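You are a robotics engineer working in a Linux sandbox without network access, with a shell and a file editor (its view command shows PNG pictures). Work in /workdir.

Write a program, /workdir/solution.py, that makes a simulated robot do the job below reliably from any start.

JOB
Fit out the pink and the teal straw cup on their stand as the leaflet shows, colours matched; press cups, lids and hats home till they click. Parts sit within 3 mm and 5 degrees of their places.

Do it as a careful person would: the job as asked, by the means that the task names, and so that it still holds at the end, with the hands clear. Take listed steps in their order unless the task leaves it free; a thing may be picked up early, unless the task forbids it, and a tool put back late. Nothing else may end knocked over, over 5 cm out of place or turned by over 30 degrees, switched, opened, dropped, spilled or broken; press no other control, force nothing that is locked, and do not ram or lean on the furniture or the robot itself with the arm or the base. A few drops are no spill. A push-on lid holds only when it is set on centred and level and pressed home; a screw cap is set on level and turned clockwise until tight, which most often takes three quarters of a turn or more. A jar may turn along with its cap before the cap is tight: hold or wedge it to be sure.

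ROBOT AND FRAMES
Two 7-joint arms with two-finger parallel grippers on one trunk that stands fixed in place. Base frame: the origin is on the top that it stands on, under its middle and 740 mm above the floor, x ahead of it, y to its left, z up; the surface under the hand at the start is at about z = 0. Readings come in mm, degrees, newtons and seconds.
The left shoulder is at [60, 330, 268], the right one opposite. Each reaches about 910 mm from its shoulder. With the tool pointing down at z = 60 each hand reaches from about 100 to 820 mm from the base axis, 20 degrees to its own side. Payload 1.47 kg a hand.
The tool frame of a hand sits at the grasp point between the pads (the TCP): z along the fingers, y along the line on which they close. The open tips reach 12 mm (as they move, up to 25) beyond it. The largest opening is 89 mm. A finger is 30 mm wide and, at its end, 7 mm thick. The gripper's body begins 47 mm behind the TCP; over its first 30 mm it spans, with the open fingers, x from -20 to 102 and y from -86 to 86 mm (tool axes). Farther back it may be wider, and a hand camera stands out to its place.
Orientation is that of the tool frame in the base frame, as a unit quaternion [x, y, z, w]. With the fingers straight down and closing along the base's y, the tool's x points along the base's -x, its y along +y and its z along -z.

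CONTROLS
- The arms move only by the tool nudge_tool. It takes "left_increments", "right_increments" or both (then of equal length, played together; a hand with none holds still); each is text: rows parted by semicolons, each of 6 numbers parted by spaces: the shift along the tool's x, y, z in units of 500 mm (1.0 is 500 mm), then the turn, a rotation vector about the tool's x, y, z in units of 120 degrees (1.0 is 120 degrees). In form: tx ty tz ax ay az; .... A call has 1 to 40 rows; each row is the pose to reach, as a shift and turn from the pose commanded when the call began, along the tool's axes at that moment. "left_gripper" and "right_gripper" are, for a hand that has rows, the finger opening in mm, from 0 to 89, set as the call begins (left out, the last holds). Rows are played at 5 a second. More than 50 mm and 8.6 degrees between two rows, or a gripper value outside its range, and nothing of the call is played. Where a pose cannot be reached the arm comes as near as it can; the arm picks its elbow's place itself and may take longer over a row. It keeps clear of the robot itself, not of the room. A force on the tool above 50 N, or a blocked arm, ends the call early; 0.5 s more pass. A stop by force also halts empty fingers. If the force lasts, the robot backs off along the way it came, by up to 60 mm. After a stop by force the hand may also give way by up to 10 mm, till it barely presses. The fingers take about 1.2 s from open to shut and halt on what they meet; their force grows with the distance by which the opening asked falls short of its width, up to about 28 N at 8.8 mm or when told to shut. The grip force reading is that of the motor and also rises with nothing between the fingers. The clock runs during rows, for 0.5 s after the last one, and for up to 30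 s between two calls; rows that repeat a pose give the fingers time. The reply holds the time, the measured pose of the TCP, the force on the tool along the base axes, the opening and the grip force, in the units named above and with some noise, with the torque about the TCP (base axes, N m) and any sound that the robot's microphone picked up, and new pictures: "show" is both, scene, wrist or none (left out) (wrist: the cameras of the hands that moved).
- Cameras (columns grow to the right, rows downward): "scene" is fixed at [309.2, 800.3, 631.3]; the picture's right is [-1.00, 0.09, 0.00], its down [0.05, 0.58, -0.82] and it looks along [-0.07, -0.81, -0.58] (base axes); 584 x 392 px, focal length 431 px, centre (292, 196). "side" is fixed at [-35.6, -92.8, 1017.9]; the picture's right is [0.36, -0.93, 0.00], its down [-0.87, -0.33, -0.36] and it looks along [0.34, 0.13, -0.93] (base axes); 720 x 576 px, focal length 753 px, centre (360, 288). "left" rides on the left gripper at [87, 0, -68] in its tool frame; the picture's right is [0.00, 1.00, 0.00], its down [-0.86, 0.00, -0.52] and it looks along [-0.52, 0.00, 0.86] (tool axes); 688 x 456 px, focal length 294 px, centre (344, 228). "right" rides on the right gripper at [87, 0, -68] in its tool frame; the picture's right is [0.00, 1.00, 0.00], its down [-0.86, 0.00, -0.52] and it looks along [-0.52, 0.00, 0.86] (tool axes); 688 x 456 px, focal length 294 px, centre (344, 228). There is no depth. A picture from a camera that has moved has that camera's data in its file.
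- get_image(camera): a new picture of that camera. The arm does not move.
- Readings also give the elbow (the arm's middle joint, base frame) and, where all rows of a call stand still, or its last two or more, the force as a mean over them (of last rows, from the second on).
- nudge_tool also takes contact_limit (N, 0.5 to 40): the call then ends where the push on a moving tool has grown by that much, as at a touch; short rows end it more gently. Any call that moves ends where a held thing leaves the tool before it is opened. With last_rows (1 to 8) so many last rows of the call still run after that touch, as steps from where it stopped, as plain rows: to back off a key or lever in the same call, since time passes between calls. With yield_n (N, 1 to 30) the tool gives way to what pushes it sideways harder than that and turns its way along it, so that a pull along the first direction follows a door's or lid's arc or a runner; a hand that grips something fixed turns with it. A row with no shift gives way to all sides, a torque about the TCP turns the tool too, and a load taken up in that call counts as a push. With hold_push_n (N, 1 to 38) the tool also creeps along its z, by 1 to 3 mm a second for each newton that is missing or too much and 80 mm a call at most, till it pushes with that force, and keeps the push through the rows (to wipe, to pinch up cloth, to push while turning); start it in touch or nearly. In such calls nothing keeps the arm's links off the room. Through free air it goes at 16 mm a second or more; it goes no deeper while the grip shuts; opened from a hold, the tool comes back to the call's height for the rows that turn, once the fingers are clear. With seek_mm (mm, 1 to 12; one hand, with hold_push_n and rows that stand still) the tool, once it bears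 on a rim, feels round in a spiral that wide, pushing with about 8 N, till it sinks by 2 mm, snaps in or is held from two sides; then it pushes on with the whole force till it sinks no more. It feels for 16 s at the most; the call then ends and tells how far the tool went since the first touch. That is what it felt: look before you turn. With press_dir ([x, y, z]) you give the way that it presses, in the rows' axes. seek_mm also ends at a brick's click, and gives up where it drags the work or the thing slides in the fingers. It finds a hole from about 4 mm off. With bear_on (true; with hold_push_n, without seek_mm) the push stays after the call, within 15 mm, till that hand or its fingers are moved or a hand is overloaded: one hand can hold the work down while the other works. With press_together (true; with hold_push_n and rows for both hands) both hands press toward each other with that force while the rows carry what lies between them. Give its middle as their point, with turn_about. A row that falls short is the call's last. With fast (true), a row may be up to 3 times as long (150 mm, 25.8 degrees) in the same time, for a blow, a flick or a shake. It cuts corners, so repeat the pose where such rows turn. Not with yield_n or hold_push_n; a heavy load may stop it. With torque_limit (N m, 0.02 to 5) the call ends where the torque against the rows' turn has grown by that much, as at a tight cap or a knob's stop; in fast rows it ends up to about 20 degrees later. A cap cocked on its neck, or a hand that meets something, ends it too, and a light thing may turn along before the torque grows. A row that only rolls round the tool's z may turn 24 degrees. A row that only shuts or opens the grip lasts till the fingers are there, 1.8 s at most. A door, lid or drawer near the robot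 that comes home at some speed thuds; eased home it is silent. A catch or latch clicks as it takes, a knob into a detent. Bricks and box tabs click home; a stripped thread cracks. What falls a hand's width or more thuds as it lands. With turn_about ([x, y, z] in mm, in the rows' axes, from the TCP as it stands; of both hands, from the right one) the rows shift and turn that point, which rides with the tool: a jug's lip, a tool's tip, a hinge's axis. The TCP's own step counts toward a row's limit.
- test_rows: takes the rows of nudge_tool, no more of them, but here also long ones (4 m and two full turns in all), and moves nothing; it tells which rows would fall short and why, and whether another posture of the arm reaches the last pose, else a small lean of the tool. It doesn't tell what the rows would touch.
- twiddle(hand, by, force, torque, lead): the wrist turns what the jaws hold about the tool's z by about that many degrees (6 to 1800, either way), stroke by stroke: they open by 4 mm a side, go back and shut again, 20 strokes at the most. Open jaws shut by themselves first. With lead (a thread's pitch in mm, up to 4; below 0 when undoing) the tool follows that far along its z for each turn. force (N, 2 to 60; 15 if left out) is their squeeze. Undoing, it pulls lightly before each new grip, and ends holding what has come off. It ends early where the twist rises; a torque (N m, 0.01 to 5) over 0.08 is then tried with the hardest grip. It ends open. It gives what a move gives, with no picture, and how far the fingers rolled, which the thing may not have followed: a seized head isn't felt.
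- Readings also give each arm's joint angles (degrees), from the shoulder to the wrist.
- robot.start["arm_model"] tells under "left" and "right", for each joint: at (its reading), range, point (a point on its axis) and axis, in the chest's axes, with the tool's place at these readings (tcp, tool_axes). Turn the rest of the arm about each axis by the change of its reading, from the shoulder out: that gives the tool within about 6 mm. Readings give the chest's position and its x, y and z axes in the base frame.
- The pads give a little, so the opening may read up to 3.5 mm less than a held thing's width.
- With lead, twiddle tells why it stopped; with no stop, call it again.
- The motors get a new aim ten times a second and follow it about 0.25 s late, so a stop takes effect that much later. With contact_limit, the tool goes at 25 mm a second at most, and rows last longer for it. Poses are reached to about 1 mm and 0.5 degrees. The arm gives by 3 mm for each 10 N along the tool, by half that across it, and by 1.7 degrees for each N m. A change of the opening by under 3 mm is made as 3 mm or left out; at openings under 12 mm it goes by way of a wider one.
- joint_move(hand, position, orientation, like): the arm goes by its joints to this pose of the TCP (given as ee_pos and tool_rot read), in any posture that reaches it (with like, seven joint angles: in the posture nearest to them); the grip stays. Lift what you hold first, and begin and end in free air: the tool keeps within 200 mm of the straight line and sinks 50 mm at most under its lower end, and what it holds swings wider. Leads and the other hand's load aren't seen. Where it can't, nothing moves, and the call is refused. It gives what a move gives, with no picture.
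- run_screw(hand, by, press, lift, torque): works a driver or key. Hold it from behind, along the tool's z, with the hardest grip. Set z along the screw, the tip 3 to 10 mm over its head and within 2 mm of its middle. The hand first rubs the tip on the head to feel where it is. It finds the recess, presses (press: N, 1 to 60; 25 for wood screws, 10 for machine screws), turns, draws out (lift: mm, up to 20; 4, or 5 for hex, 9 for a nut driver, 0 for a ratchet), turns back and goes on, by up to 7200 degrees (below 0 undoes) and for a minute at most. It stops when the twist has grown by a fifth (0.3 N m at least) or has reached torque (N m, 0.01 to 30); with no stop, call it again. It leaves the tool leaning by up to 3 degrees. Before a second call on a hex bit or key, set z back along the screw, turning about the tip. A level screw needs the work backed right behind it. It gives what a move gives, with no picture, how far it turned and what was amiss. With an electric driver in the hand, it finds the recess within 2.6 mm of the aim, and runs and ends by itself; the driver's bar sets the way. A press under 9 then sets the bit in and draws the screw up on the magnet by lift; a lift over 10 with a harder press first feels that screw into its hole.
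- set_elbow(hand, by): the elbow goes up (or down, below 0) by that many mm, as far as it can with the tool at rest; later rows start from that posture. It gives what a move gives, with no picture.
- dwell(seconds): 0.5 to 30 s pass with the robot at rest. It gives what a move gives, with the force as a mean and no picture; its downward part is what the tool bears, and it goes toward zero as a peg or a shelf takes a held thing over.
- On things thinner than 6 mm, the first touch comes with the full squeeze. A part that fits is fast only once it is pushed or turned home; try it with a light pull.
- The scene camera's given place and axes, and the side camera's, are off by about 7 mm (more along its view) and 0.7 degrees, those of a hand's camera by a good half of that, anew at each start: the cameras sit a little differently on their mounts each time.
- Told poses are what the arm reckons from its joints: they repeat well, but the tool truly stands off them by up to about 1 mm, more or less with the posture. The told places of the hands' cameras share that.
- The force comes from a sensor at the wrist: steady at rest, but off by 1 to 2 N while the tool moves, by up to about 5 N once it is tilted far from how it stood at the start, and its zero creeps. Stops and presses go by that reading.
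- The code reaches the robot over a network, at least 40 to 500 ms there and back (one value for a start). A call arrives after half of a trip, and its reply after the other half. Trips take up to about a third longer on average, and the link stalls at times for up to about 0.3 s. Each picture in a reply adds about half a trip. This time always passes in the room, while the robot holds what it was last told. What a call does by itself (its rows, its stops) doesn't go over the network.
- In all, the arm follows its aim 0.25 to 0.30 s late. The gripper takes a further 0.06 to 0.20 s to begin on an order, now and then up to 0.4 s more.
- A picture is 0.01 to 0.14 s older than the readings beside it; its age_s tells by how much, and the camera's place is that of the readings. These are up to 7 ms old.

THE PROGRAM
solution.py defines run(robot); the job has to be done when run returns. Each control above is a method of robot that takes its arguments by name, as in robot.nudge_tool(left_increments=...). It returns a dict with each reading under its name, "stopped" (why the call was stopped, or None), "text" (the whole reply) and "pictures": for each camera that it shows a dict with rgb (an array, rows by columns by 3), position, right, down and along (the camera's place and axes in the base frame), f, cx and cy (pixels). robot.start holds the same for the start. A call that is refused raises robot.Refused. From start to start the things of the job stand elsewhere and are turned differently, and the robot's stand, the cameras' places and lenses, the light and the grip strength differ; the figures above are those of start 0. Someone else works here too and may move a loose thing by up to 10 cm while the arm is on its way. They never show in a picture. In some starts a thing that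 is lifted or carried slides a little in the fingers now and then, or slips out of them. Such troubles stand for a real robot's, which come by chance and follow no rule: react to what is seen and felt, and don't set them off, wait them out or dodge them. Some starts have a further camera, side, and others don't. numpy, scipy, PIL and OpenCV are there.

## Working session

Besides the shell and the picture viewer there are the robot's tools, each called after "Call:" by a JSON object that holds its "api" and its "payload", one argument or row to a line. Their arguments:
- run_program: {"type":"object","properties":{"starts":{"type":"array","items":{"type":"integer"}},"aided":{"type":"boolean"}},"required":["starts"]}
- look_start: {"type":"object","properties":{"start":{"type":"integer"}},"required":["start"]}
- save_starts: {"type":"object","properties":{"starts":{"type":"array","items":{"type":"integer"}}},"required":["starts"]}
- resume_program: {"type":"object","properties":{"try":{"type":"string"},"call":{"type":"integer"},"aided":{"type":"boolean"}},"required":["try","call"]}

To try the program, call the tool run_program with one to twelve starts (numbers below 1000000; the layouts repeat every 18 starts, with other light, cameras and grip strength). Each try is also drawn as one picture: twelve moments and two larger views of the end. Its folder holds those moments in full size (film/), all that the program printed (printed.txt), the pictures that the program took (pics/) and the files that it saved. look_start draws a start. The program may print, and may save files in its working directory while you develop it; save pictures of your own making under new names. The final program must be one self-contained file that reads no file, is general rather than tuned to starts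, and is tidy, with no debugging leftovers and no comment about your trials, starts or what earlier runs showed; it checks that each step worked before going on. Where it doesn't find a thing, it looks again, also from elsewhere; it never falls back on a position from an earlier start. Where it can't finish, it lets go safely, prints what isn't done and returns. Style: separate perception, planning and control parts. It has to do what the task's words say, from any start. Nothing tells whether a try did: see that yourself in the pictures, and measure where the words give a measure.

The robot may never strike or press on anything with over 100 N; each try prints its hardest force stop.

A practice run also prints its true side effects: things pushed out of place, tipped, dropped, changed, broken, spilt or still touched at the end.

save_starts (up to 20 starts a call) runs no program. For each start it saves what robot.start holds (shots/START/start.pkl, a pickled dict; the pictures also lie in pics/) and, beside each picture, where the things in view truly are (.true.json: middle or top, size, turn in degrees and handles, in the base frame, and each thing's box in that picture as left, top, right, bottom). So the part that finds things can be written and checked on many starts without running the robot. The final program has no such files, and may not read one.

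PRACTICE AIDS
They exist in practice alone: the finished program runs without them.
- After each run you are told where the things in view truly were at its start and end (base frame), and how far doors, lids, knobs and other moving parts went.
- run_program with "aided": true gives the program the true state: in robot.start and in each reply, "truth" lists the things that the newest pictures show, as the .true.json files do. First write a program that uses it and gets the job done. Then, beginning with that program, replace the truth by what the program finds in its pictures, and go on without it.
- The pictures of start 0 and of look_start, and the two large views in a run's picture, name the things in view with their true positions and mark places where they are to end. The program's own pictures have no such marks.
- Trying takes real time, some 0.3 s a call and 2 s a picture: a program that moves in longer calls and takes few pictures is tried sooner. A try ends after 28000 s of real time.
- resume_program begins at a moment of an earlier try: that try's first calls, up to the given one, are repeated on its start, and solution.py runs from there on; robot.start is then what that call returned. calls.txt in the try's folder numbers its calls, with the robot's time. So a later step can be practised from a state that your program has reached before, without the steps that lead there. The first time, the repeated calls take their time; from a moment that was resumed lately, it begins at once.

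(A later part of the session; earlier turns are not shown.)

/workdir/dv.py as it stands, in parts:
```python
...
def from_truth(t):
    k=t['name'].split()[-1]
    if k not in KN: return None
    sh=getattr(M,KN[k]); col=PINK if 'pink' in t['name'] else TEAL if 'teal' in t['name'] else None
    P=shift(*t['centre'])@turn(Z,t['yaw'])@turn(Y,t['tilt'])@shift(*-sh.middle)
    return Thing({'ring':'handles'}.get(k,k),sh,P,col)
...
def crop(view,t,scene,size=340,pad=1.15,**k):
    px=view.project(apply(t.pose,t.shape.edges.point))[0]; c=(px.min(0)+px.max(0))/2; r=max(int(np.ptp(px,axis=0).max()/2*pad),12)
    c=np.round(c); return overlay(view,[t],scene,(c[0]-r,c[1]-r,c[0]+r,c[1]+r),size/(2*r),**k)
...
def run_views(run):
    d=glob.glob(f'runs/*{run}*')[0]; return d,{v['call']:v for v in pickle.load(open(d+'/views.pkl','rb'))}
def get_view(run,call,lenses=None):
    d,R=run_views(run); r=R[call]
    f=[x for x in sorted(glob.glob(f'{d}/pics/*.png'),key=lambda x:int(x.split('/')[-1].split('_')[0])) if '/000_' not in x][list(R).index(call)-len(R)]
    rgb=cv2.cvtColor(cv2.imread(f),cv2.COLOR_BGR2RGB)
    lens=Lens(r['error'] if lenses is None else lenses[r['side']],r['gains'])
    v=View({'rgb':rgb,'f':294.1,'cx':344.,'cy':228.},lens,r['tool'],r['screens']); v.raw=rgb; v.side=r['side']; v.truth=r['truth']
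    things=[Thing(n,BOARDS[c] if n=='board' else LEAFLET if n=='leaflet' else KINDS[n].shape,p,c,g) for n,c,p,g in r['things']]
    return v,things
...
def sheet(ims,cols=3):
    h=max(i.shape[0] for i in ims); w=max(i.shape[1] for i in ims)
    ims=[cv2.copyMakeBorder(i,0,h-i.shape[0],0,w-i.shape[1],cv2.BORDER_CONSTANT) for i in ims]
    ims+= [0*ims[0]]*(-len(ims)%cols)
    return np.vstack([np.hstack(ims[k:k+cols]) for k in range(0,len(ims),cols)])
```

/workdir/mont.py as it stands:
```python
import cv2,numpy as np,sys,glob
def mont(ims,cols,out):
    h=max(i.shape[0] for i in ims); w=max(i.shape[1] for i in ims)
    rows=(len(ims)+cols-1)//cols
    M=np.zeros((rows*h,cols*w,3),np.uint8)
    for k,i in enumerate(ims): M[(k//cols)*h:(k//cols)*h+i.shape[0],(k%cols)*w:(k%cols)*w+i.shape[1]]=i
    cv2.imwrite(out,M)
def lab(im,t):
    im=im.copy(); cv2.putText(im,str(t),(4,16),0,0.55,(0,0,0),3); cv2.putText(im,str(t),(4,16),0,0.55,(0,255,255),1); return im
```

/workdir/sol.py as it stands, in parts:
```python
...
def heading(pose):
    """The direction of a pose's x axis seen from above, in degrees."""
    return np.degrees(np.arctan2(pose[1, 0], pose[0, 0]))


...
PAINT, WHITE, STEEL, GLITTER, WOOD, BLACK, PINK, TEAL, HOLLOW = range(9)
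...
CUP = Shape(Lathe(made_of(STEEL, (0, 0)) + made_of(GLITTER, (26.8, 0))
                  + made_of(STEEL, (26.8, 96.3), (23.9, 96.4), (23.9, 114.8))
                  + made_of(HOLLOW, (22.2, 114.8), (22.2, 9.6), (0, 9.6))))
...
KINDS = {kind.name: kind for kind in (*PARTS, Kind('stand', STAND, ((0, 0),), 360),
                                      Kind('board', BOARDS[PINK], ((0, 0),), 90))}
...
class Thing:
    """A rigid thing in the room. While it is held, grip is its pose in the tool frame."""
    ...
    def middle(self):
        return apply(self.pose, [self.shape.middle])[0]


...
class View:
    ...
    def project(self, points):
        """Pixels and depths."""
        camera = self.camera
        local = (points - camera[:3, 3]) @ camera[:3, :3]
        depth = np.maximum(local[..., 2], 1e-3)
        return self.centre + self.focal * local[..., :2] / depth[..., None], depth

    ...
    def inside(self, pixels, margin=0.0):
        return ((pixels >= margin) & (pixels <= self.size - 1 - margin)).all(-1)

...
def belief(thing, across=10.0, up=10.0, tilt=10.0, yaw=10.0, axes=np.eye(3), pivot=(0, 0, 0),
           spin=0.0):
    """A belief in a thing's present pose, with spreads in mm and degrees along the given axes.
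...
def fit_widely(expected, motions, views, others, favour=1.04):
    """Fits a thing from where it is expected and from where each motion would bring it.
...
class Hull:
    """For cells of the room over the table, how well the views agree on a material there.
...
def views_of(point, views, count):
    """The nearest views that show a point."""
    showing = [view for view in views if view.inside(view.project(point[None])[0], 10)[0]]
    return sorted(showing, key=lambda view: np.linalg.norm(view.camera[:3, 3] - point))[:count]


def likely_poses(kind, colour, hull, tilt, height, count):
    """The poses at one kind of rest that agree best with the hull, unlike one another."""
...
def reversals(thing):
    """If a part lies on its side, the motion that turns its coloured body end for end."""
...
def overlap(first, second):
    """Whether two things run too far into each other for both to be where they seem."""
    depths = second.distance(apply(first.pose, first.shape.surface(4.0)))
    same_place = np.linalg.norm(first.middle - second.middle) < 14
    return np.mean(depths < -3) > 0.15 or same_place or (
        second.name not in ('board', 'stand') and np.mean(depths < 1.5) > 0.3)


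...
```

```bash
cd /workdir && cat src/00_head.py src/20_parts.py src/30_world.py src/25_robot.py; cat rp.py dv.py
```

```text
"""Fits out the pink and the teal straw cup on their stand.

Sections: geometry, models, perception, planning, control, the job.
Lengths are in mm, forces in N, angles in radians unless a name says degrees.
A pose is a 4 x 4 matrix in the base frame.
"""
from copy import copy
from dataclasses import dataclass, field, replace
from functools import lru_cache
from itertools import cycle, islice, product

import cv2
import numpy as np
from scipy import ndimage
from scipy.sparse import csgraph
from scipy.spatial import cKDTree
from scipy.spatial.transform import Rotation


# =====================================================================================
# Models. A part's origin is the middle of its underside, its z axis points up when fitted.
# =====================================================================================

PAINT, WHITE, STEEL, GLITTER, WOOD, BLACK, PINK, TEAL, HOLLOW = range(9)
COLOUR_NAMES = {PINK: 'pink', TEAL: 'teal'}


def made_of(material, *corners):
    return [(*corner, material) for corner in corners]


def snowflake_outline():
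    half_arm = [(9.1, 1.7), (13.05, 1.7), (16.35, 5.65), (17.7, 4.4), (15.4, 1.7), (20.9, 1.7)]
    arm = [(x, -y) for x, y in half_arm] + half_arm[::-1] + [(8.03, 4.64)]
    return np.vstack([apply(turn(Z, 60 * k), np.c_[arm, np.zeros(len(arm))])[:, :2]
                      for k in range(6)])


def handle(side):
    spine = [(28, 52), (45.3, 51.5), (51.7, 45), (52.2, 32), (51.8, 18.3), (43.2, 5), (41.5, 2.5)]
    return Rod([(side * x, z) for x, z in spine], 4.2, PAINT)


BOOT = Shape(Lathe(made_of(PAINT, (0, 0), (29, 0), (29.9, 25.8), (28.2, 25.8), (27.3, 5.0),
                           (0, 5.0))))
CUP = Shape(Lathe(made_of(STEEL, (0, 0)) + made_of(GLITTER, (26.8, 0))
                  + made_of(STEEL, (26.8, 96.3), (23.9, 96.4), (23.9, 114.8))
                  + made_of(HOLLOW, (22.2, 114.8), (22.2, 9.6), (0, 9.6))))
HANDLES = Shape(tube(24.85, 28.95, 46.1, 57, PAINT), handle(1), handle(-1))
LID = Shape(Lathe(made_of(PAINT, (4.5, 0), (21.5, 0), (21.5, 7.6), (28.4, 7.6), (28.4, 16.2),
                          (26.8, 17.9), (6.2, 17.9), (4.5, 14))))
STRAW = Shape(Lathe(made_of(WHITE, (0, 0), (2.8, 0), (3.75, 5)) + made_of(PAINT, (3.75, 12))
                    + made_of(BLACK, (3.75, 165), (0, 165)), sides=24))
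CHARM = Shape(Prism(snowflake_outline(), 0, 7.8, WHITE), spacing=1.5)
HAT = Shape(Lathe(made_of(WHITE, (4.9, 0), (9.55, 0), (9.55, 6.2))
                  + made_of(PAINT, (8.65, 6.2), (8.5, 10), (7.8, 14), (6.55, 17.3), (4.4, 20.1))
                  + made_of(WHITE, (1.9, 21.4), (3.15, 22.8), (3.5, 24.5), (2.9, 26.3),
                            (1.5, 27.5), (0, 27.9))
                  + made_of(PAINT, (0, 10), (4.3, 10)), sides=32), spacing=1.5)

STAND_TOP = 15.5
SEAT_OFFSETS = {PINK: -68.0, TEAL: 68.0}
STAND = Shape(block((-119.8, 119.8), (-54.8, 54.8), (0, STAND_TOP), WHITE),
              *(tube(31.35, 34.85, STAND_TOP, 25, colour, (x, 0, 0))
                for colour, x in SEAT_OFFSETS.items()))
BOARD_TOP = 8.0


def parts_board(side):
    """A board with a post for the handles, a holder for the straw and a peg for the charm."""
    post = made_of(WOOD, (0, 8), (16, 8), (16, 54), (28, 54), (28, 58), (22.3, 58), (22.3, 63),
                   (0, 63))
    return Shape(block((-124.6, 124.6), (-124.6, 124.6), (0, BOARD_TOP), WOOD),
                 Lathe(post, (85, 50 * side, 0)), tube(4.6, 12, 8, 50, WOOD, (90, -90 * side, 0)),
                 cylinder(7, 8, 17, WOOD, (-90, 0, 0)))


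BOARDS = {PINK: parts_board(1), TEAL: parts_board(-1)}

LEAFLET_LEAN = 62.0
LEAFLET = Shape(block((0, 300), (-210, 210), (-1, 0), WHITE), spacing=6.0)


@dataclass(eq=False)
class Pinch:
    """A stretch of a part, along the z axis of a frame on it, that the pads can close on from
    these azimuths. It touches each pad along two lines if it has a spread. A makeshift one
    only serves to move the part as it lies."""
    width: float
    bottom: float
    top: float
    azimuths: tuple = tuple(range(0, 360, 15))
    frame: np.ndarray = field(default_factory=shift)
    cost: float = 0.0
    spread: float = 0.0
    makeshift: bool = False


@dataclass(frozen=True)
class Purchase:
    """Where the finger tips go to press a part home: the height on the part, and the opening.
    If they grip, that is the width which they close on."""
    height: float
    opening: float
    grips: bool


@dataclass(eq=False)
class Kind:
    """A kind of thing. rests are the tilts about x that it may lie at, each with the height
    of its lowest point; period is the turn about z after which it looks the same, 0 if any.
    A part goes onto its mate. Its seat is its height over the stand's top when it is fitted,
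    entry how far it travels from the mouth of its fit to there. One that clicks has a purchase."""
    name: str
    shape: Shape
    rests: tuple
    period: float = 0.0
    pinches: tuple = ()
    mate: str = None
    seat: float = 0.0
    entry: float = 0.0
    purchase: Purchase = None


LOOSE = 4.0   # Between the table and the top of a board.
PARTS = (
    Kind('boot', BOOT, ((0, LOOSE), (90, LOOSE), (180, LOOSE)), 0, (Pinch(59.6, 12, 25.8),),
         'stand', seat=0.5, entry=9.0),
    Kind('cup', CUP, ((0, LOOSE), (90, LOOSE)), 0, (Pinch(53.6, 40, 96),),
         'boot', seat=5.4, entry=21.0, purchase=Purchase(98, 47.8, grips=True)),
    Kind('handles', HANDLES, ((0, 8), (58, LOOSE), (180, LOOSE)), 180,
         (Pinch(57.9, 46.1, 57, (0, 180)),
          Pinch(57.9, 46.1, 57, (-40, -25, 25, 40, 140, 155, 205, 220), cost=1.5),
          *(Pinch(8.4, 19, 44, (-90, 0, 90, 180), shift(x), cost=6) for x in (-52, 52))),
         'cup', seat=56.2, entry=18.0),
    Kind('lid', LID, ((0, LOOSE), (90, LOOSE), (180, LOOSE)), 0, (Pinch(56.8, 7.6, 16.2),),
         'cup', seat=112.3, entry=7.6, purchase=Purchase(17.9, 30, grips=False)),
    Kind('straw', STRAW, ((0, 8), (90, LOOSE)), 0, (Pinch(8, 128, 165),),
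         'lid', seat=15.0, entry=115.0),
    Kind('charm', CHARM, ((0, 17), (0, LOOSE)), 60,
         (Pinch(37.9, 0, 7.8, tuple(range(0, 360, 60)), spread=9),
          Pinch(41.8, 0, 7.8, tuple(range(30, 360, 60)), cost=5)),
         'straw', seat=130.2, entry=50.0),
    Kind('hat', HAT, ((0, LOOSE), (70, LOOSE), (106, LOOSE)), 0, (Pinch(19, 0, 6.2),),
         'straw', seat=169.7, entry=10.0, purchase=Purchase(-2, 19, grips=True)))
KINDS = {kind.name: kind for kind in (*PARTS, Kind('stand', STAND, ((0, 0),), 360),
                                      Kind('board', BOARDS[PINK], ((0, 0),), 90))}

@dataclass(eq=False)
class Thing:
    """A rigid thing in the room. While it is held, grip is its pose in the tool frame."""
    name: str
    shape: Shape
    pose: np.ndarray
    colour: int = None
    grip: np.ndarray = None

    def distance(self, points):
        return self.shape.distance(apply(inverse(self.pose), points))

    @property
    def middle(self):
        return apply(self.pose, [self.shape.middle])[0]


FAR = 50.0


@dataclass
class World:
    """The things on the table, and the free room round them. Hands travel above
    safe_height, which clears whatever may stand there unseen."""
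    things: list = field(default_factory=list)
    safe_height: float = 190.0
    right_wall: float = -485.0
    front_wall: float = 690.0
    shelf: tuple = (455.0, 650.0)

    def named(self, name):
        return [thing for thing in self.things if thing.name == name]

    def gaps(self, centres, radii=0.0, skip=()):
        """From spheres to the nearest thing or wall, up to FAR."""
        flat = centres.reshape(-1, 3)
        x, y, z = flat.T
        distances = np.minimum.reduce([
            z, y - self.right_wall, self.front_wall - x,
            np.maximum(self.shelf[0] - x, self.shelf[1] - z),
            np.broadcast_to(FAR + radii, centres.shape[:-1]).ravel()])
        for thing in self.things:
            if thing in skip or thing.grip is not None:
                continue
            corners = apply(thing.pose, thing.shape.corners)
            outside = np.maximum(corners.min(0) - flat, flat - corners.max(0))
            near = np.flatnonzero((outside < np.maximum(distances, 0)[:, None]).all(1))
            if len(near):
                distances[near] = np.minimum(distances[near], thing.distance(flat[near]))
        return distances.reshape(centres.shape[:-1]) - radii


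# The robot. Its hand is described in the tool frame, as spheres (x, y, z, radius).

FULL_OPENING = 89.0
CAMERA_MOUNT = pose_of(np.array([Y, unit([-0.8558, 0, -0.5173]), unit([-0.5173, 0, 0.8558])]).T,
                       (87, 0, -68))
PALM_SPHERES = np.array([
    (4, -30, -70, 24), (4, 0, -70, 24), (4, 30, -70, 24), (0, -22, -105, 33), (0, 22, -105, 33),
    (0, -12, -140, 38), (0, 12, -140, 38), (0, 0, -175, 46), (-44, 0, -102, 27),
    (52, 0, -113, 10), (68, 0, -102, 10), (90, 0, -82, 23)])
FOOT_SPHERES = np.array([(0, 0, 60, 80), (0, 0, 140, 68), (0, 0, 216, 61)])   # Under a shoulder.
MAST_SPHERES = np.array([(55, 0, 70, 42), (0, 0, 45, 55), (-60, 0, 70, 45)]
                        + [(10 - 0.25 * z, 0, z, 28) for z in range(120, 700, 40)]
                        + [(-100, 0, 780, 75)])

OPEN_FINGER_TIPS = Shape(*(block(x_range, sorted(side * np.array(y_range)), z_range, BLACK)
                           for side in (1, -1) for x_range, y_range, z_range in
                           [((-13.9, 15.5), (44.4, 46.5), (-22, 9.5)),
                            ((-14.2, 15.8), (46.5, 51.6), (-7, 8.9))]), spacing=1.0)


def tip_depth(opening):
    """How far the finger tips reach beyond the TCP; they swing forward as they shut."""
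    return np.sqrt(55.0 ** 2 - (opening / 2 - 9.0) ** 2) - 30.0


def finger_spheres(opening):
    pad, tip = opening / 2, tip_depth(opening)
    plate = [(x, pad + 3.5, tip - back, 3.5)
             for x in (-12, -6, 0, 6, 12) for back in (3.5, 10, 17, 25, 34)]
    corners = [(x, pad + y, tip - 1, 1) for x in (-14, 14) for y in (1, 6)]
    links = [(0, pad + 8, tip - back, 7) for back in (17, 26, 35)]
    links += [(0, pad + 13, tip - 47, 14), (0, pad + 27, tip - 60, 13),
              (0, 43 + 0.39 * opening, -42 - 0.32 * opening, 13)]
    one = np.array(plate + corners + links)
    return np.vstack([one, one * [1, -1, 1, 1]])


def hand_spheres(opening):
    return np.vstack([finger_spheres(opening), PALM_SPHERES])


def coarse_hand(opening):
    pad, tip = opening / 2, tip_depth(opening)
    one = np.array([(0, pad + 4, tip - 14, 21), (0, pad + 17, tip - 49, 27),
                    finger_spheres(opening)[-1] * [1, -1, 1, 1]])
    return np.vstack([one, one * [1, -1, 1, 1], PALM_SPHERES])


def carried(pose, spheres):
    return np.c_[apply(pose, spheres[:, :3]), spheres[:, 3]]


class Chain:
    """The kinematics of one arm. Postures are arrays of seven joint angles."""

    def __init__(self, model, chest, side):
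        self.side = side
        self.rest = np.radians(model['at'])
        self.low, self.high = np.radians(model['range']).T
        self.points = np.array(model['point']) + chest
        self.axes = unit(model['axis'])
        self.rest_tool = pose_of(Rotation.from_matrix(np.transpose(model['tool_axes'])).as_matrix(),
                                 np.add(model['tcp'], chest))
        self.cross = np.cross(np.eye(3), self.axes[:, None])
        self.owners, self.spheres = self.link_spheres()

    def link_spheres(self):
        """Spheres round the links at the rest posture, and the link that carries each."""
        _, shoulder, upper, elbow, wrist, _, flange = self.points
        outward = 1 if self.side == 'left' else -1
        across_shoulder, across_elbow, across_wrist = self.axes[1::2] * outward
        up, ahead = unit(upper - shoulder), -self.axes[4] * outward
        back = -self.rest_tool[:3, 2]
        spheres = [(0, shoulder - Z * drop, 52) for drop in (220, 160, 100, 50)]
        spheres += [(1, shoulder - across_shoulder * off, 50) for off in (0, 70)]
        spheres += [(2, shoulder + up * 70 - across_shoulder * 60, 48),
                    (2, shoulder + up * 130, 58), (3, shoulder + up * 190, 52),
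                    (3, (shoulder + up * 200 + elbow) / 2, 52)]
        spheres += [(4, elbow + across_elbow * off, 53) for off in (0, 40, 78)]
        spheres += [(4, (elbow + wrist - ahead * 270) / 2 + across_elbow * 70, 45),
                    (4, wrist - ahead * 270 + across_elbow * 40, 45),
                    (4, wrist - ahead * 240, 46), (5, wrist - ahead * 175, 46),
                    (5, wrist - ahead * 115 + across_wrist * 45, 38),
                    (5, wrist - ahead * 55 + across_wrist * 72, 38),
                    (5, wrist + across_wrist * 70, 42), (6, wrist - across_wrist * 15, 46)]
        spheres += [(6, flange + back * off, 44) for off in (55, 100, 125)]
        return (np.array([link for link, _, _ in spheres]),
                np.array([(*centre, radius) for _, centre, radius in spheres]))

    def links(self, postures):
        """How each link has moved from the rest posture: n x 8 poses."""
        change = (np.atleast_2d(postures) - self.rest)[..., None, None]
        spin = (np.eye(3) + np.sin(change) * self.cross
                + (1 - np.cos(change)) * (self.cross @ self.cross))
        joints = pose_of(spin, self.points - (spin @ self.points[..., None])[..., 0])
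        links = [np.broadcast_to(np.eye(4), joints[:, 0].shape)]
        for joint in range(7):
            links.append(links[-1] @ joints[:, joint])
        return np.stack(links, 1)

    def tool(self, postures):
        return self.links(postures)[:, 7] @ self.rest_tool

    def sphere_centres(self, links):
        carriers = links[:, self.owners]
        return (carriers[..., :3, :3] @ self.spheres[:, :3, None])[..., 0] + carriers[..., :3, 3]

    def solve(self, postures, targets, rounds, hold_swivel=False):
        """Damped least squares from the postures; also how far each misses its target."""
        postures = np.array(postures, float)
        lever = np.r_[np.ones(3), np.full(3, 250.0)]
        for step in range(rounds + 1):
            links = self.links(postures)
            tool = links[:, 7] @ self.rest_tool
            error = twist_between(tool, targets) * lever
            miss = np.linalg.norm(error, axis=1)
            if step == rounds or miss.max() < 0.02:
                return postures, miss
            axes = (links[:, :7, :3, :3] @ self.axes[..., None])[..., 0]
            points = (links[:, :7, :3, :3] @ self.points[..., None])[..., 0] + links[:, :7, :3, 3]
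            rates = np.concatenate([np.cross(axes, tool[:, None, :3, 3] - points), axes], -1) * lever
            if hold_swivel:
                rates[:, 2] = 0
            damping = (4 + 0.15 * miss[:, None, None] ** 2) * np.eye(6)
            push = np.linalg.solve(np.swapaxes(rates, 1, 2) @ rates + damping, error[..., None])
            postures += (rates @ push)[..., 0]

    def solutions(self, targets, swivels):
        """Postures for each target (targets x seeds x 7), and which of them are valid."""
        wrists = [(0, 75), (80, 60), (-80, 60), (150, 50), (0, -45)]
        seeds = np.radians([(0, -10, swivel, 120, roll, pitch, 0)
                            for swivel, (roll, pitch) in product(swivels, wrists)])
        postures = np.tile(seeds, (len(targets), 1))
        goals = np.repeat(targets, len(seeds), axis=0)
        offset = goals[:, :3, 3] - 250 * goals[:, :3, 2] - self.points[0]
        postures[:, 0] = (np.arctan2(offset[:, 1], offset[:, 0]) * self.axes[0, 2]
                          - postures[:, 2])
        tool = self.tool(postures)
        roll = np.arctan2(np.sum(goals[:, :3, 0] * tool[:, :3, 1], 1),
                          np.sum(goals[:, :3, 0] * tool[:, :3, 0], 1))
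        postures[:, 6] = roll * np.sign(self.axes[6] @ self.rest_tool[:3, 2])
        postures, miss = self.solve(postures, goals, 22, hold_swivel=True)
        postures = np.radians(wrapped(np.degrees(postures)))
        valid = (miss < 0.3) & (self.joint_room(postures) > np.radians(4))
        return postures.reshape(len(targets), -1, 7), valid.reshape(len(targets), -1)

    def joint_room(self, postures):
        return np.minimum(postures - self.low, self.high - postures).min(-1)

"""job state from a run's view record"""
from dv import *
from fake import Fake
import re
def job_at(run,call):
    d,R=run_views(run); lay=int(d.split('start')[-1])%18
    job=Job(Fake(lay,M)); c=max(k for k in R if k<=call); r=R[c]
    W=job.world; W.things=[Thing(n,BOARDS[c] if n=='board' else LEAFLET if n=='leaflet' else KINDS[n].shape,p,c,g) for n,c,p,g in r['things']]
    W.safe_height=125; job.stand=W.named('stand')[0]
    W.right_wall=min(-485,min(t.pose[1,3] for t in W.things if t.name=='board')-300)
    job.stacks={}
    for col in COLOURS:
        seat=apply(job.stand.pose,[[SEAT_OFFSETS[col],0,0]])[0]; job.stacks[col]={'stand':job.stand}
        for k in PARTS:
            for t in W.named(k.name):
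                if np.linalg.norm((t.pose[:3,3]-seat)[:2])<8 and t.grip is None: job.stacks[col][k.name]=t
    for line in open(d+'/replies.txt'):
        m=re.match(r"#(\d+) joint_move \{'hand': '(\w+)'.*\[([-\d., ]+)\]  \[",line)
        if m and int(m[1])<=call:
            job.robot.q[m[2]]=np.radians(np.array(m[3].split(','),float))
    for w in job.workers.values(): w.arm.read(job.robot.reply()); w.arm.aim=w.arm.pose
    return job

def hold_state(run, call):
    """job with the holder at its pose in the first view at or after call, the helper as it was at call"""
    d,R=run_views(run); c=min(k for k in R if k>=call); job=job_at(run,call); r=R[c]
    job.world.things=[Thing(n,BOARDS[c] if n=='board' else LEAFLET if n=='leaflet' else KINDS[n].shape,p,c,g) for n,c,p,g in r['things']]
    W=job.world; job.stand=W.named('stand')[0]
    for col in COLOURS:
        seat=apply(job.stand.pose,[[SEAT_OFFSETS[col],0,0]])[0]; job.stacks[col]={'stand':job.stand}
        for k in PARTS:
            for t in W.named(k.name):
                if np.linalg.norm((t.pose[:3,3]-seat)[:2])<8 and t.grip is None: job.stacks[col][k.name]=t
    w=job.workers[r['side']]; a=w.arm; part=next(t for t in W.things if t.grip is not None)
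    q=job.robot.q[a.side]
    for T in line_between(a.chain.tool(q)[0], r['tool'], 20.0): q=a.chain.solve(q[None],T[None],10)[0][0]
    job.robot.q[a.side]=q; a.load=part; w.pinch=KINDS[part.name].pinches[0]; job.robot.w[a.side]=w.pinch.width; a.opening=max(w.pinch.width-10,0)
    a.read(job.robot.reply()); a.aim=a.pose
    col=min(COLOURS,key=lambda col:np.linalg.norm(apply(job.stand.pose,[[SEAT_OFFSETS[col],0,0]])[0][:2]-part.pose[:2,3]))
    return job,w,KINDS[part.name],col
"""dev helpers"""
import pickle,cv2,numpy as np,time
import sol as M
from sol import *
from mont import *
KN={'boot':'BOOT','cup':'CUP','ring':'HANDLES','lid':'LID','straw':'STRAW','charm':'CHARM','hat':'HAT','stand':'STAND'}
def load(path):
    st,log=pickle.load(open(path,'rb')); L={'left':Lens(),'right':Lens()}; V=[];T=[]
    for l in log:
        p=l[2]; C=pose_of(Rotation.from_matrix(np.array([p['right'],p['down'],p['along']]).T).as_matrix(),p['position'])
        tool=l[4] if len(l)>4 else C@inverse(CAMERA_MOUNT)
        v=View(p,L[l[0]],tool,carried(tool,finger_spheres(l[1]))); v.raw=p['rgb']; v.side=l[0]; V.append(v)
        for t in l[3] or []:
            if not any(o['name']==t['name'] and np.linalg.norm(np.subtract(o['centre'],t['centre']))<30 for o in T): T.append(t)
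    return st,V,T,L
def from_truth(t):
    k=t['name'].split()[-1]
    if k not in KN: return None
    sh=getattr(M,KN[k]); col=PINK if 'pink' in t['name'] else TEAL if 'teal' in t['name'] else None
    P=shift(*t['centre'])@turn(Z,t['yaw'])@turn(Y,t['tilt'])@shift(*-sh.middle)
    return Thing({'ring':'handles'}.get(k,k),sh,P,col)
def overlay(view,things,scene=None,box=None,zoom=4,edges=True,reach=2):
    im=cv2.cvtColor(view.raw if hasattr(view,'raw') else np.clip(view.rgb,0,255).astype(np.uint8),cv2.COLOR_RGB2BGR)
    if box is None: box=(0,0,im.shape[1],im.shape[0])
    x0,y0,x1,y1=[int(round(b)) for b in box]
    A=np.array([[zoom,0,-x0*zoom+(zoom-1)/2],[0,zoom,-y0*zoom+(zoom-1)/2]],float)
    out=cv2.warpAffine(im,A,(int((x1-x0)*zoom),int((y1-y0)*zoom)),flags=cv2.INTER_CUBIC)
    for t in things:
        c=contour_of(t,view,scene or things)
        if not len(c.points): continue
        px=view.project(apply(t.pose,c.points))[0]; f,cl=find_edges(c,reach)
        for p,q,w in zip(px,f,cl):
            P=A@np.r_[p,1]; Q=A@np.r_[q,1]
            if edges and w>0.2: cv2.line(out,tuple((P*16).astype(int)),tuple((Q*16).astype(int)),(0,0,255),1,cv2.LINE_AA,4)
            cv2.circle(out,tuple((P*16).astype(int)),int(16*(0.9 if zoom>=2 else 0.5)),(0,255,255) if w>0.2 else (255,80,0),-1,cv2.LINE_AA,4)
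    return out
def crop(view,t,scene,size=340,pad=1.15,**k):
    px=view.project(apply(t.pose,t.shape.edges.point))[0]; c=(px.min(0)+px.max(0))/2; r=max(int(np.ptp(px,axis=0).max()/2*pad),12)
    c=np.round(c); return overlay(view,[t],scene,(c[0]-r,c[1]-r,c[0]+r,c[1]+r),size/(2*r),**k)
def tw(a,b): return (twist_between(a,b)*[1,1,1,57.3,57.3,57.3]).round(2)
np.set_printoptions(suppress=True,linewidth=160)

def start_views(st,L):
    T={h:pose_of(Rotation.from_quat(st[h+"_tool_rot"]).as_matrix(),st[h+"_ee_pos"]) for h in L}
    return [View(st["pictures"][h],L[h],T[h],carried(T[h],finger_spheres(88.8))) for h in ("left","right")]
    return [View(st['pictures'][h],L[h],pose_of(Rotation.from_quat(st[h+'_tool_rot']).as_matrix(),st[h+'_ee_pos']),88.8) for h in ('left','right')]

import glob
def run_views(run):
    d=glob.glob(f'runs/*{run}*')[0]; return d,{v['call']:v for v in pickle.load(open(d+'/views.pkl','rb'))}
def get_view(run,call,lenses=None):
    d,R=run_views(run); r=R[call]
    f=[x for x in sorted(glob.glob(f'{d}/pics/*.png'),key=lambda x:int(x.split('/')[-1].split('_')[0])) if '/000_' not in x][list(R).index(call)-len(R)]
    rgb=cv2.cvtColor(cv2.imread(f),cv2.COLOR_BGR2RGB)
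    lens=Lens(r['error'] if lenses is None else lenses[r['side']],r['gains'])
    v=View({'rgb':rgb,'f':294.1,'cx':344.,'cy':228.},lens,r['tool'],r['screens']); v.raw=rgb; v.side=r['side']; v.truth=r['truth']
    things=[Thing(n,BOARDS[c] if n=='board' else LEAFLET if n=='leaflet' else KINDS[n].shape,p,c,g) for n,c,p,g in r['things']]
    return v,things
def pick(things,name,colour=None,near=None):
    c=[t for t in things if t.name==name and (colour is None or t.colour==colour)]
    return c[0] if near is None else min(c,key=lambda t:np.linalg.norm(t.middle-near))
def sheet(ims,cols=3):
    h=max(i.shape[0] for i in ims); w=max(i.shape[1] for i in ims)
    ims=[cv2.copyMakeBorder(i,0,h-i.shape[0],0,w-i.shape[1],cv2.BORDER_CONSTANT) for i in ims]
    ims+= [0*ims[0]]*(-len(ims)%cols)
    return np.vstack([np.hstack(ims[k:k+cols]) for k in range(0,len(ims),cols)])
```

```bash
cd /workdir && cat src/40_perception.py; d=$(ls -d runs/028*183*); grep -nE 'TROUBLE|search|still.*cup' $d/dev.txt | cut -c1-220 | head -40
```

```text
# =====================================================================================
# Perception: pictures, and the fitting of models to their edges
# =====================================================================================

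TINT = np.array([0.58, -1.0, 0.42], np.float32)   # Above 0 on pink, below on teal, 0 on wood.
TINT_SIGNS = {PINK: 1.0, TEAL: -1.0}
LENS_SPREADS = np.r_[3.0, 3.0, 6.0, np.full(3, np.radians(0.35))]
VIEW_SPREADS = np.r_[np.full(3, 0.4), np.full(3, np.radians(0.08))]


@dataclass(eq=False)
class Lens:
    """What is known of a hand camera: its true pose in its told frame, and its colour cast."""
    error: np.ndarray = field(default_factory=lambda: np.eye(4))
    gains: np.ndarray = None


def grey_gains(rgb):
    """Gains that make the picture's pale surfaces neutral."""
    pixels = rgb[::4, ::4].reshape(-1, 3).astype(np.float32)
    pixels = pixels[(pixels.min(1) > 70) & (pixels.max(1) < 245)]
    shares = pixels / pixels.mean(1, keepdims=True)
    cast = np.ones(3, np.float32)
    for tolerance in (0.2, 0.12, 0.08):
        pale = np.abs(shares - cast).max(1) < tolerance
        cast = np.median(shares[pale], axis=0) if pale.any() else cast
    return 1 / cast


class View:
    """A picture from a hand camera, with the pose of that hand. screens are the spheres of
    the robot that may be in the way."""

    def __init__(self, picture, lens, tool, screens):
        self.told = tool @ CAMERA_MOUNT
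        self.focal, self.centre = picture['f'], np.array([picture['cx'], picture['cy']]) - 0.5
        self.lens, self.tool, self.screens = lens, tool, screens
        if lens.gains is None:
            lens.gains = grey_gains(picture['rgb'])
        self.rgb = cv2.GaussianBlur(picture['rgb'] * lens.gains, (0, 0), 0.55)
        self.size = np.array(self.rgb.shape[1::-1])

    @property
    def camera(self):
        return self.told @ self.lens.error

    def project(self, points):
        """Pixels and depths."""
        camera = self.camera
        local = (points - camera[:3, 3]) @ camera[:3, :3]
        depth = np.maximum(local[..., 2], 1e-3)
        return self.centre + self.focal * local[..., :2] / depth[..., None], depth

    def rays(self, pixels):
        local = np.concatenate([(pixels - self.centre) / self.focal,
                                np.ones_like(pixels[..., :1])], -1)
        return unit(local @ self.camera[:3, :3].T)

    def inside(self, pixels, margin=0.0):
        return ((pixels >= margin) & (pixels <= self.size - 1 - margin)).all(-1)

    def hidden(self, points, things):
        """Which points the robot or the things hide."""
        to_eye = self.camera[:3, 3] - points
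        lengths = np.linalg.norm(to_eye, axis=1)
        to_eye = to_eye / lengths[:, None]
        offsets = self.screens[:, :3] - points[:, None]
        along = np.einsum('nki,ni->nk', offsets, to_eye)
        nearest = np.clip(along, 0, lengths[:, None])
        aside = np.einsum('nki,nki->nk', offsets, offsets) - nearest * (2 * along - nearest)
        hidden = (aside < (self.screens[:, 3] + 2.0) ** 2).any(1)
        for thing in things:
            back = inverse(thing.pose)
            starts, ways = apply(back, points), to_eye @ back[:3, :3].T
            ways[np.abs(ways) < 1e-9] = 1e-9
            walls = (np.array([thing.shape.low, thing.shape.high])[:, None] - starts) / ways
            enter = np.maximum(walls.min(0).max(1), 0.8)
            leave = np.minimum(walls.max(0).min(1), lengths)
            rays = np.flatnonzero((enter < leave) & ~hidden)
            travel = enter[rays]
            while len(rays):
                gap = thing.shape.distance(starts[rays] + ways[rays] * travel[:, None])
                hidden[rays[gap < -0.25]] = True
                travel = travel + np.maximum(gap, 0) + 1.2
                going = (gap >= -0.25) & (travel < leave[rays])
                rays, travel = rays[going], travel[going]
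        return hidden


@dataclass
class Contour:
    """The edge points of a thing that a view shows, and what lies on their two sides."""
    view: View
    thing: Thing
    points: np.ndarray      # In the thing's frame.
    across: np.ndarray      # In the picture, toward the inner side.
    inner: np.ndarray
    outer: np.ndarray       # -1 where the background shows.
    shade: np.ndarray       # 1 where the inner side is the brighter, -1 where the darker.


def contour_of(thing, view, things, spacing=3.0):
    edges, pose = thing.shape.edges, thing.pose
    eye = apply(inverse(pose), [view.camera[:3, 3]])[0]
    facing = np.einsum('nki,ni->nk', edges.normals, unit(eye - edges.point))
    rises = edges.normals @ pose[2, :3]
    first = np.where((facing > 0).all(1), rises.argmax(1), facing.argmax(1))
    rows = np.arange(len(first))
    inner, outer = edges.materials[rows, first], edges.materials[rows, 1 - first]
    convex = np.sum(edges.normals[:, 0] * edges.inward[:, 1], axis=1) < 1e-6
    silhouette = (facing.max(1) > 0) & (facing.min(1) <= 0) & convex
    crease = (facing.min(1) > 0.1) & ((inner != outer) | (np.ptp(rises, axis=1) > 0.55))
    pixels, depth = view.project(apply(pose, edges.point))
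    chosen = np.flatnonzero((silhouette | crease) & view.inside(pixels, 5) & (depth > 20))
    ahead = view.project(apply(pose, edges.point[chosen] + 0.1 * edges.tangent[chosen]))[0]
    ahead -= pixels[chosen]
    across = unit(ahead[:, ::-1] * [1, -1])
    toward = np.where(silhouette[chosen, None], -edges.normals[chosen].sum(1),
                      edges.inward[chosen, first[chosen]])
    beside = view.project(apply(pose, edges.point[chosen] + 0.1 * unit(toward)))[0] - pixels[chosen]
    across *= np.sign(np.sum(across * beside, axis=1))[:, None]
    drawn_out = np.linalg.norm(ahead, axis=1) * depth[chosen] / view.focal > 0.025
    chosen, across = chosen[drawn_out], across[drawn_out]
    cells = np.c_[np.floor(pixels[chosen] / spacing), np.round(across)]
    sparse = np.unique(cells, axis=0, return_index=True)[1]
    chosen, across = chosen[sparse], across[sparse]
    seen = ~view.hidden(apply(pose, edges.point[chosen]), things)
    chosen, across = chosen[seen], across[seen]
    inner, outer = (np.where(side == PAINT, thing.colour or WHITE, side) for side in (inner, outer))
    shade = np.where(crease | (rises[rows, first] > 0.5), 1.0, -1.0)
    return Contour(view, thing, edges.point[chosen], across, inner[chosen],
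                   np.where(silhouette & (outer != HOLLOW), -1, outer)[chosen], shade[chosen])


def tint_sign(materials, colour):
    signs = np.select([materials == PINK, materials == TEAL], [1.0, -1.0], 0.0)
    return np.where(materials == GLITTER, TINT_SIGNS.get(colour, 0.0), signs)[:, None]


def edge_strengths(contour, colours):
    """How well each place on the search lines looks like the edge that the model has there."""
    slopes = colours[:, 4:] - colours[:, :-4]
    slopes = (slopes[:, 1:-1] + colours[:, 4:-2] - colours[:, 2:-4]) / 1.6
    outside, inside = colours[:, :-6], colours[:, 6:]
    scale = colours.mean((1, 2))[:, None] + 25
    tint_slope, light_slope = slopes @ TINT / scale, slopes.mean(-1) / scale
    any_slope = np.linalg.norm(slopes, axis=-1) / scale / np.sqrt(3)
    inner_sign = tint_sign(contour.inner, contour.thing.colour)
    outer_sign = tint_sign(contour.outer, contour.thing.colour)
    tinted_inside, tinted_outside = (np.clip(inner_sign * (side @ TINT) / (side.mean(-1) + 15) / 0.3,
                                             0, 1) for side in (inside, outside))
    colour_edge = np.sign(inner_sign - outer_sign) * tint_slope
    shading = contour.shade[:, None] * light_slope * tinted_inside * tinted_outside ** 2
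    inner, outer = contour.inner[:, None], contour.outer[:, None]
    whiteness = (inside.min(-1) / (inside.max(-1) + 1)) ** 2
    return np.select(
        [(inner_sign != 0) & (inner == outer), (inner == GLITTER) & (outer < 0),
         (inner_sign != 0) & (outer < 0), inner_sign != outer_sign,
         (inner == WHITE) & (contour.shade[:, None] > 0), inner == WHITE, inner == BLACK,
         outer == HOLLOW, inner == HOLLOW],
        [1.2 * shading, np.maximum(colour_edge, 0) + 0.4 * any_slope,
         np.maximum(colour_edge * tinted_inside, 1.2 * shading), colour_edge,
         np.where(light_slope > 0, any_slope, 0) * whiteness, 0.6 * any_slope * whiteness,
         -light_slope * (outer < 0) * (inside.max(-1) < 75), light_slope, 0 * light_slope],
        0.7 * any_slope)


def find_edges(contour, reach):
    """Where the picture has each edge, within reach pixels of the model's, and how clearly."""
    view = contour.view
    pixels = view.project(apply(contour.thing.pose, contour.points))[0]
    steps = np.arange(-np.ceil(2 * reach) - 4, np.ceil(2 * reach) + 5) / 2
    lines = pixels[:, None] + steps[:, None] * contour.across[:, None]
    along = contour.across[:, None, ::-1] * [1, -1]
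    colours = np.mean([cv2.remap(view.rgb, (lines + side * along).astype(np.float32), None,
                                 cv2.INTER_LINEAR, borderMode=cv2.BORDER_REPLICATE)
                       for side in (-1.2, 0, 1.2)], axis=0)
    strengths = edge_strengths(contour, colours)
    before, here, after = strengths[:, :-2], strengths[:, 1:-1], strengths[:, 2:]
    steps = steps[4:-4]
    peaks = np.where((here >= before) & (here > after), np.clip(here, 0, None), 0)
    rows = np.arange(len(pixels))
    best = (np.sqrt(peaks) * np.exp(-0.7 * (steps / reach) ** 2)).argmax(1)
    before, here, after = before[rows, best], here[rows, best], after[rows, best]
    offsets = steps[best] + 0.25 * (before - after) / np.minimum(before - 2 * here + after, -1e-6)
    clearness = np.clip((peaks[rows, best] - 0.025) / 0.12, 0, 1)
    return pixels + np.where(clearness > 0, offsets, 0)[:, None] * contour.across, clearness


@dataclass
class Belief:
    """Where a thing is expected, and how firmly: the inverse covariance of its twist."""
    thing: Thing
    pose: np.ndarray
    firmness: np.ndarray
    views: list = None      # The only views to look for it in, if not in all.
    riders: tuple = ()      # Things that are fixed to it.


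def belief(thing, across=10.0, up=10.0, tilt=10.0, yaw=10.0, axes=np.eye(3), pivot=(0, 0, 0),
           spin=0.0):
    """A belief in a thing's present pose, with spreads in mm and degrees along the given axes.
    It turns about the pivot, a point of its own, and by spin about its own z besides."""
    spreads = np.r_[np.broadcast_to(across, 2), up, np.radians(np.r_[np.broadcast_to(tilt, 2), yaw])]
    modes = np.c_[np.kron(np.eye(2), axes) * spreads, np.r_[0, 0, 0, thing.pose[:3, 2] * np.radians(spin)]]
    modes[:3] += np.cross(thing.pose[:3, :3] @ pivot, modes[3:].T).T
    return Belief(thing, thing.pose, np.linalg.inv(modes @ modes.T))


@dataclass
class Fit:
    """The share of a thing's expected edges that were found, their count and its covariance."""
    support: float
    count: int
    covariance: np.ndarray

    @property
    def merit(self):
        return self.support * self.count ** 0.3

    def refutes(self, least):
        """Whether many edges should have shown, and no more than this share did."""
        return self.count >= ENOUGH_EDGES and self.support <= least


ENOUGH_EDGES = 40
EDGE_NOISE = 0.7    # In pixels.


def edge_rates(contour, found, origin):
    """The distances from the model's edges to those found, and their rates of change
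    with a twist of the thing about the origin and with a twist of the lens."""
    view, points = contour.view, apply(contour.thing.pose, contour.points)
    pixels, depth = view.project(points)
    slant = np.sum(contour.across * (pixels - view.centre), axis=1)
    local = np.c_[view.focal * contour.across, -slant] / depth[:, None]
    pull = local @ view.camera[:3, :3].T
    return (np.sum((found - pixels) * contour.across, axis=1),
            np.c_[pull, np.cross(points - origin, pull)],
            -np.c_[local, np.cross(apply(inverse(view.camera), points), local)])


def fit(beliefs, views, others=(), reaches=(6, 4, 2.5, 1.5, 1.5), lenses=(), keep_shifts=False):
    """Moves the things, and the given lenses, till the models' edges lie on the pictures'.
    Each view may shift a little, since the arms know their poses only so well."""
    things = [each.thing for each in beliefs]
    carriers = {thing: each.thing for each in beliefs for thing in (each.thing, *each.riders)}
    mounts = {thing: inverse(carrier.pose) @ thing.pose for thing, carrier in carriers.items()}
    scene = list(dict.fromkeys([*carriers, *others]))
    copies = {view: copy(view) for each in beliefs for view in each.views or views}
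    items = [*things, *lenses, *copies.values()]
    slots = {item: np.arange(6 * k, 6 * k + 6) for k, item in enumerate(items)}
    for reach in reaches:
        contours = [contour_of(thing, copies[view], scene) for each in beliefs
                    for thing in (each.thing, *each.riders) for view in each.views or views]
        matches = [(each, *find_edges(each, reach)) for each in contours if len(each.points)]
        for width in (0.8 * reach, 0.5 * reach, 0.4 * reach):
            priors = [(each.thing, each.firmness, twist_between(each.thing.pose, each.pose))
                      for each in beliefs]
            priors += [(lens, np.diag(LENS_SPREADS ** -2), twist_between(lens.error, np.eye(4)))
                       for lens in lenses]
            priors += [(shifted, np.diag(VIEW_SPREADS ** -2),
                        twist_between(np.eye(4), inverse(shifted.told) @ view.told))
                       for view, shifted in copies.items()]
            matrix, vector, tallies = normal_equations(priors, matches, width, slots, carriers)
            step = np.linalg.solve(matrix, vector)
            poses = {thing: twisted(thing.pose, step[slots[thing]]) for thing in things}
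            for thing, carrier in carriers.items():
                thing.pose = twisted(poses[carrier] @ mounts[thing], np.zeros(6))
            for lens in lenses:
                lens.error = lens.error @ twisted(np.eye(4), step[slots[lens]])
            for shifted in copies.values():
                shifted.told = shifted.told @ twisted(np.eye(4), step[slots[shifted]])
    if keep_shifts:
        for view, shifted in copies.items():
            view.told = shifted.told
    covariance = np.linalg.inv(matrix)
    return [Fit(tallies[thing][0] / max(tallies[thing][1], 1), int(tallies[thing][1]),
                covariance[np.ix_(slots[thing], slots[thing])]) for thing in things]


def fit_widely(expected, motions, views, others, favour=1.04):
    """Fits a thing from where it is expected and from where each motion would bring it.
    It is left at the best result, with some favour for the first."""
    things = (expected.thing, *expected.riders)
    starts, results = [thing.pose for thing in things], []
    for motion in (np.eye(4), *motions):
        for thing, start in zip(things, starts):
            thing.pose = motion @ start
        found = fit([replace(expected, pose=motion @ expected.pose)], views, others,
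                    (6, 4, 2.5, 1.5))[0]
        results.append((found.merit * (1 if results else favour), found,
                        [thing.pose for thing in things]))
    best = max(results, key=lambda result: result[0])
    _, found, poses = best if best[1].count > ENOUGH_EDGES / 2 else results[0]
    for thing, pose in zip(things, poses):
        thing.pose = pose
    return found


def ring_of(radius, count=6):
    """Level shifts to all sides."""
    angles = np.arange(count) * 2 * np.pi / count
    return pose_of(position=radius * np.c_[np.cos(angles), np.sin(angles), 0 * angles])


def normal_equations(priors, matches, width, slots, carriers):
    """One robust least-squares step, and for each thing its edges found and expected."""
    matrix, vector = np.zeros((6 * len(slots),) * 2), np.zeros(6 * len(slots))
    for item, firmness, pull in priors:
        matrix[np.ix_(slots[item], slots[item])] += firmness
        vector[slots[item]] += firmness @ pull
    tallies = {thing: np.zeros(2) for thing in carriers.values()}
    for contour, found, clearness in matches:
        thing = carriers[contour.thing]
        misses, rates, view_rates = edge_rates(contour, found, thing.pose[:3, 3])
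        index = np.concatenate([slots[item] for item in (thing, contour.view, contour.view.lens)
                                if item in slots])
        rates = np.hstack([rates, view_rates, view_rates])[:, :len(index)]
        weights = clearness / (1 + (misses / width) ** 2) ** 2 / EDGE_NOISE ** 2
        matrix[np.ix_(index, index)] += rates.T @ (rates * weights[:, None])
        vector[index] += rates.T @ (misses * weights)
        tallies[thing] += clearness @ np.exp(-(misses / 1.1) ** 2), len(misses)
    return matrix, vector, tallies
1:#24 search 16 16
2:#24 search []
6:#29 still <cupp [329.8, -304.6, 34.6] t90.0 h80> <cupp [330.9, -304.7, 33.6] t88.2 h80> [0.59/104]
30:#107 still <cupp [330.9, -304.7, 33.6] t88.2 h-10> <cupp [335.6, -299.5, 33.5] t86.8 h-8> [0.08/239]
32:#123 still <cupp [330.9, -304.7, 33.6] t88.2 h-10> <cupp [331.5, -298.2, 34.0] t90.0 h-84> [0.21/405]
33:#123 still <cupt [322.6, 364.2, 35.0] t90.0 h133> <cupt [322.4, 364.1, 34.9] t89.3 h132> [0.79/148]
42:#123 search [('cup', 6)]
43:#123 TROUBLE Mishap('the cup is not where it was')
45:#151 still <cupt [322.4, 364.1, 34.9] t89.3 h132> <cupt [323.4, 362.8, 34.8] t89.5 h133> [0.70/378]
56:#151 search [('cup', 6)]
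58:#180 still <cupt [323.4, 362.8, 34.8] t89.5 h133> <cupt [323.3, 363.8, 34.5] t89.3 h133> [0.68/371]
69:#180 search [('cup', 6)]
71:#206 still <cupt [323.3, 363.8, 34.5] t89.3 h133> <cupt [323.4, 362.9, 33.8] t89.6 h133> [0.70/383]
82:#206 search [('cup', 6)]
84:#235 still <cupt [323.4, 362.9, 33.8] t89.6 h133> <cupt [323.3, 363.4, 33.7] t89.9 h133> [0.70/360]
95:#235 search [('cup', 6)]
```

```bash
cd /workdir && cat > t183.py <<'E'
from dv import *
import sys
run='028_start183'
d,R=run_views(run); calls=[c for c in R if 107<c<=123]; print(calls)
vs=[get_view(run,c) for c in calls]; views=[v for v,_ in vs]; things=[t for t in vs[-1][1] if not (t.name=='cup' and t.colour==PINK)]
for v in views:
    for t in v.truth or []:
        if 'pink' in t['name'] and 'cup' in t['name']: tr=t
print(tr)
hull=Hull(views,things)
kind=KINDS['cup']
for tilt,h in kind.rests:
    for pose in likely_poses(kind,PINK,hull,tilt,h,3):
        t=Thing('cup',CUP,pose,PINK); print(tilt,t.middle.round(),heading(pose).round(),pose[:3,2].round(2))
        vv=views_of(t.middle,views,5)
        f=fit_widely(belief(t,4,2,5,10,pivot=CUP.middle),reversals(t),vv,things); print('  ->',t.middle.round(),t.pose[:3,2].round(2),round(f.support,2),f.count,[o.name for o in things if overlap(t,o)])
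T=from_truth(tr)
cv2.imwrite('v/a.png',sheet([crop(v,T,things,420,1.8,edges=False) for v in views if v.inside(v.project(T.middle[None])[0])[0]]))
E
python t183.py
```

```text
[111, 114, 117, 120, 123]
{'name': 'pink cup lid', 'centre': [329.0, -217.0, 17.0], 'size': [57.0, 57.0, 18.0], 'yaw': 11.0, 'tilt': 0, 'foot_top_z': [8.0, 26.0]}
0 [ 360. -270.   61.] 0.0 [0. 0. 1.]
  -> [ 358. -271.   61.] [ 0.   -0.01  1.  ] 0.13 815 []
0 [ 325. -245.   61.] 0.0 [0. 0. 1.]
  -> [ 325. -246.   60.] [0.01 0.02 1.  ] 0.12 811 []
0 [ 300. -260.   61.] 0.0 [0. 0. 1.]
  -> [ 300. -260.   61.] [ 0.   -0.02  1.  ] 0.15 878 []
90 [ 315. -270.   31.] -104.0 [-0.97  0.23  0.  ]
  -> [ 336. -273.   34.] [ 0.98 -0.18  0.01] 0.72 597 ['board']
90 [ 340. -275.   31.] 79.0 [ 0.98 -0.19  0.  ]
  -> [ 336. -273.   33.] [ 0.98 -0.18  0.01] 0.72 592 ['board']
90 [ 300. -270.   31.] -99.0 [-0.99  0.15  0.  ]
  -> [ 318. -270.   34.] [ 0.98 -0.17  0.03] 0.42 620 ['board']
```

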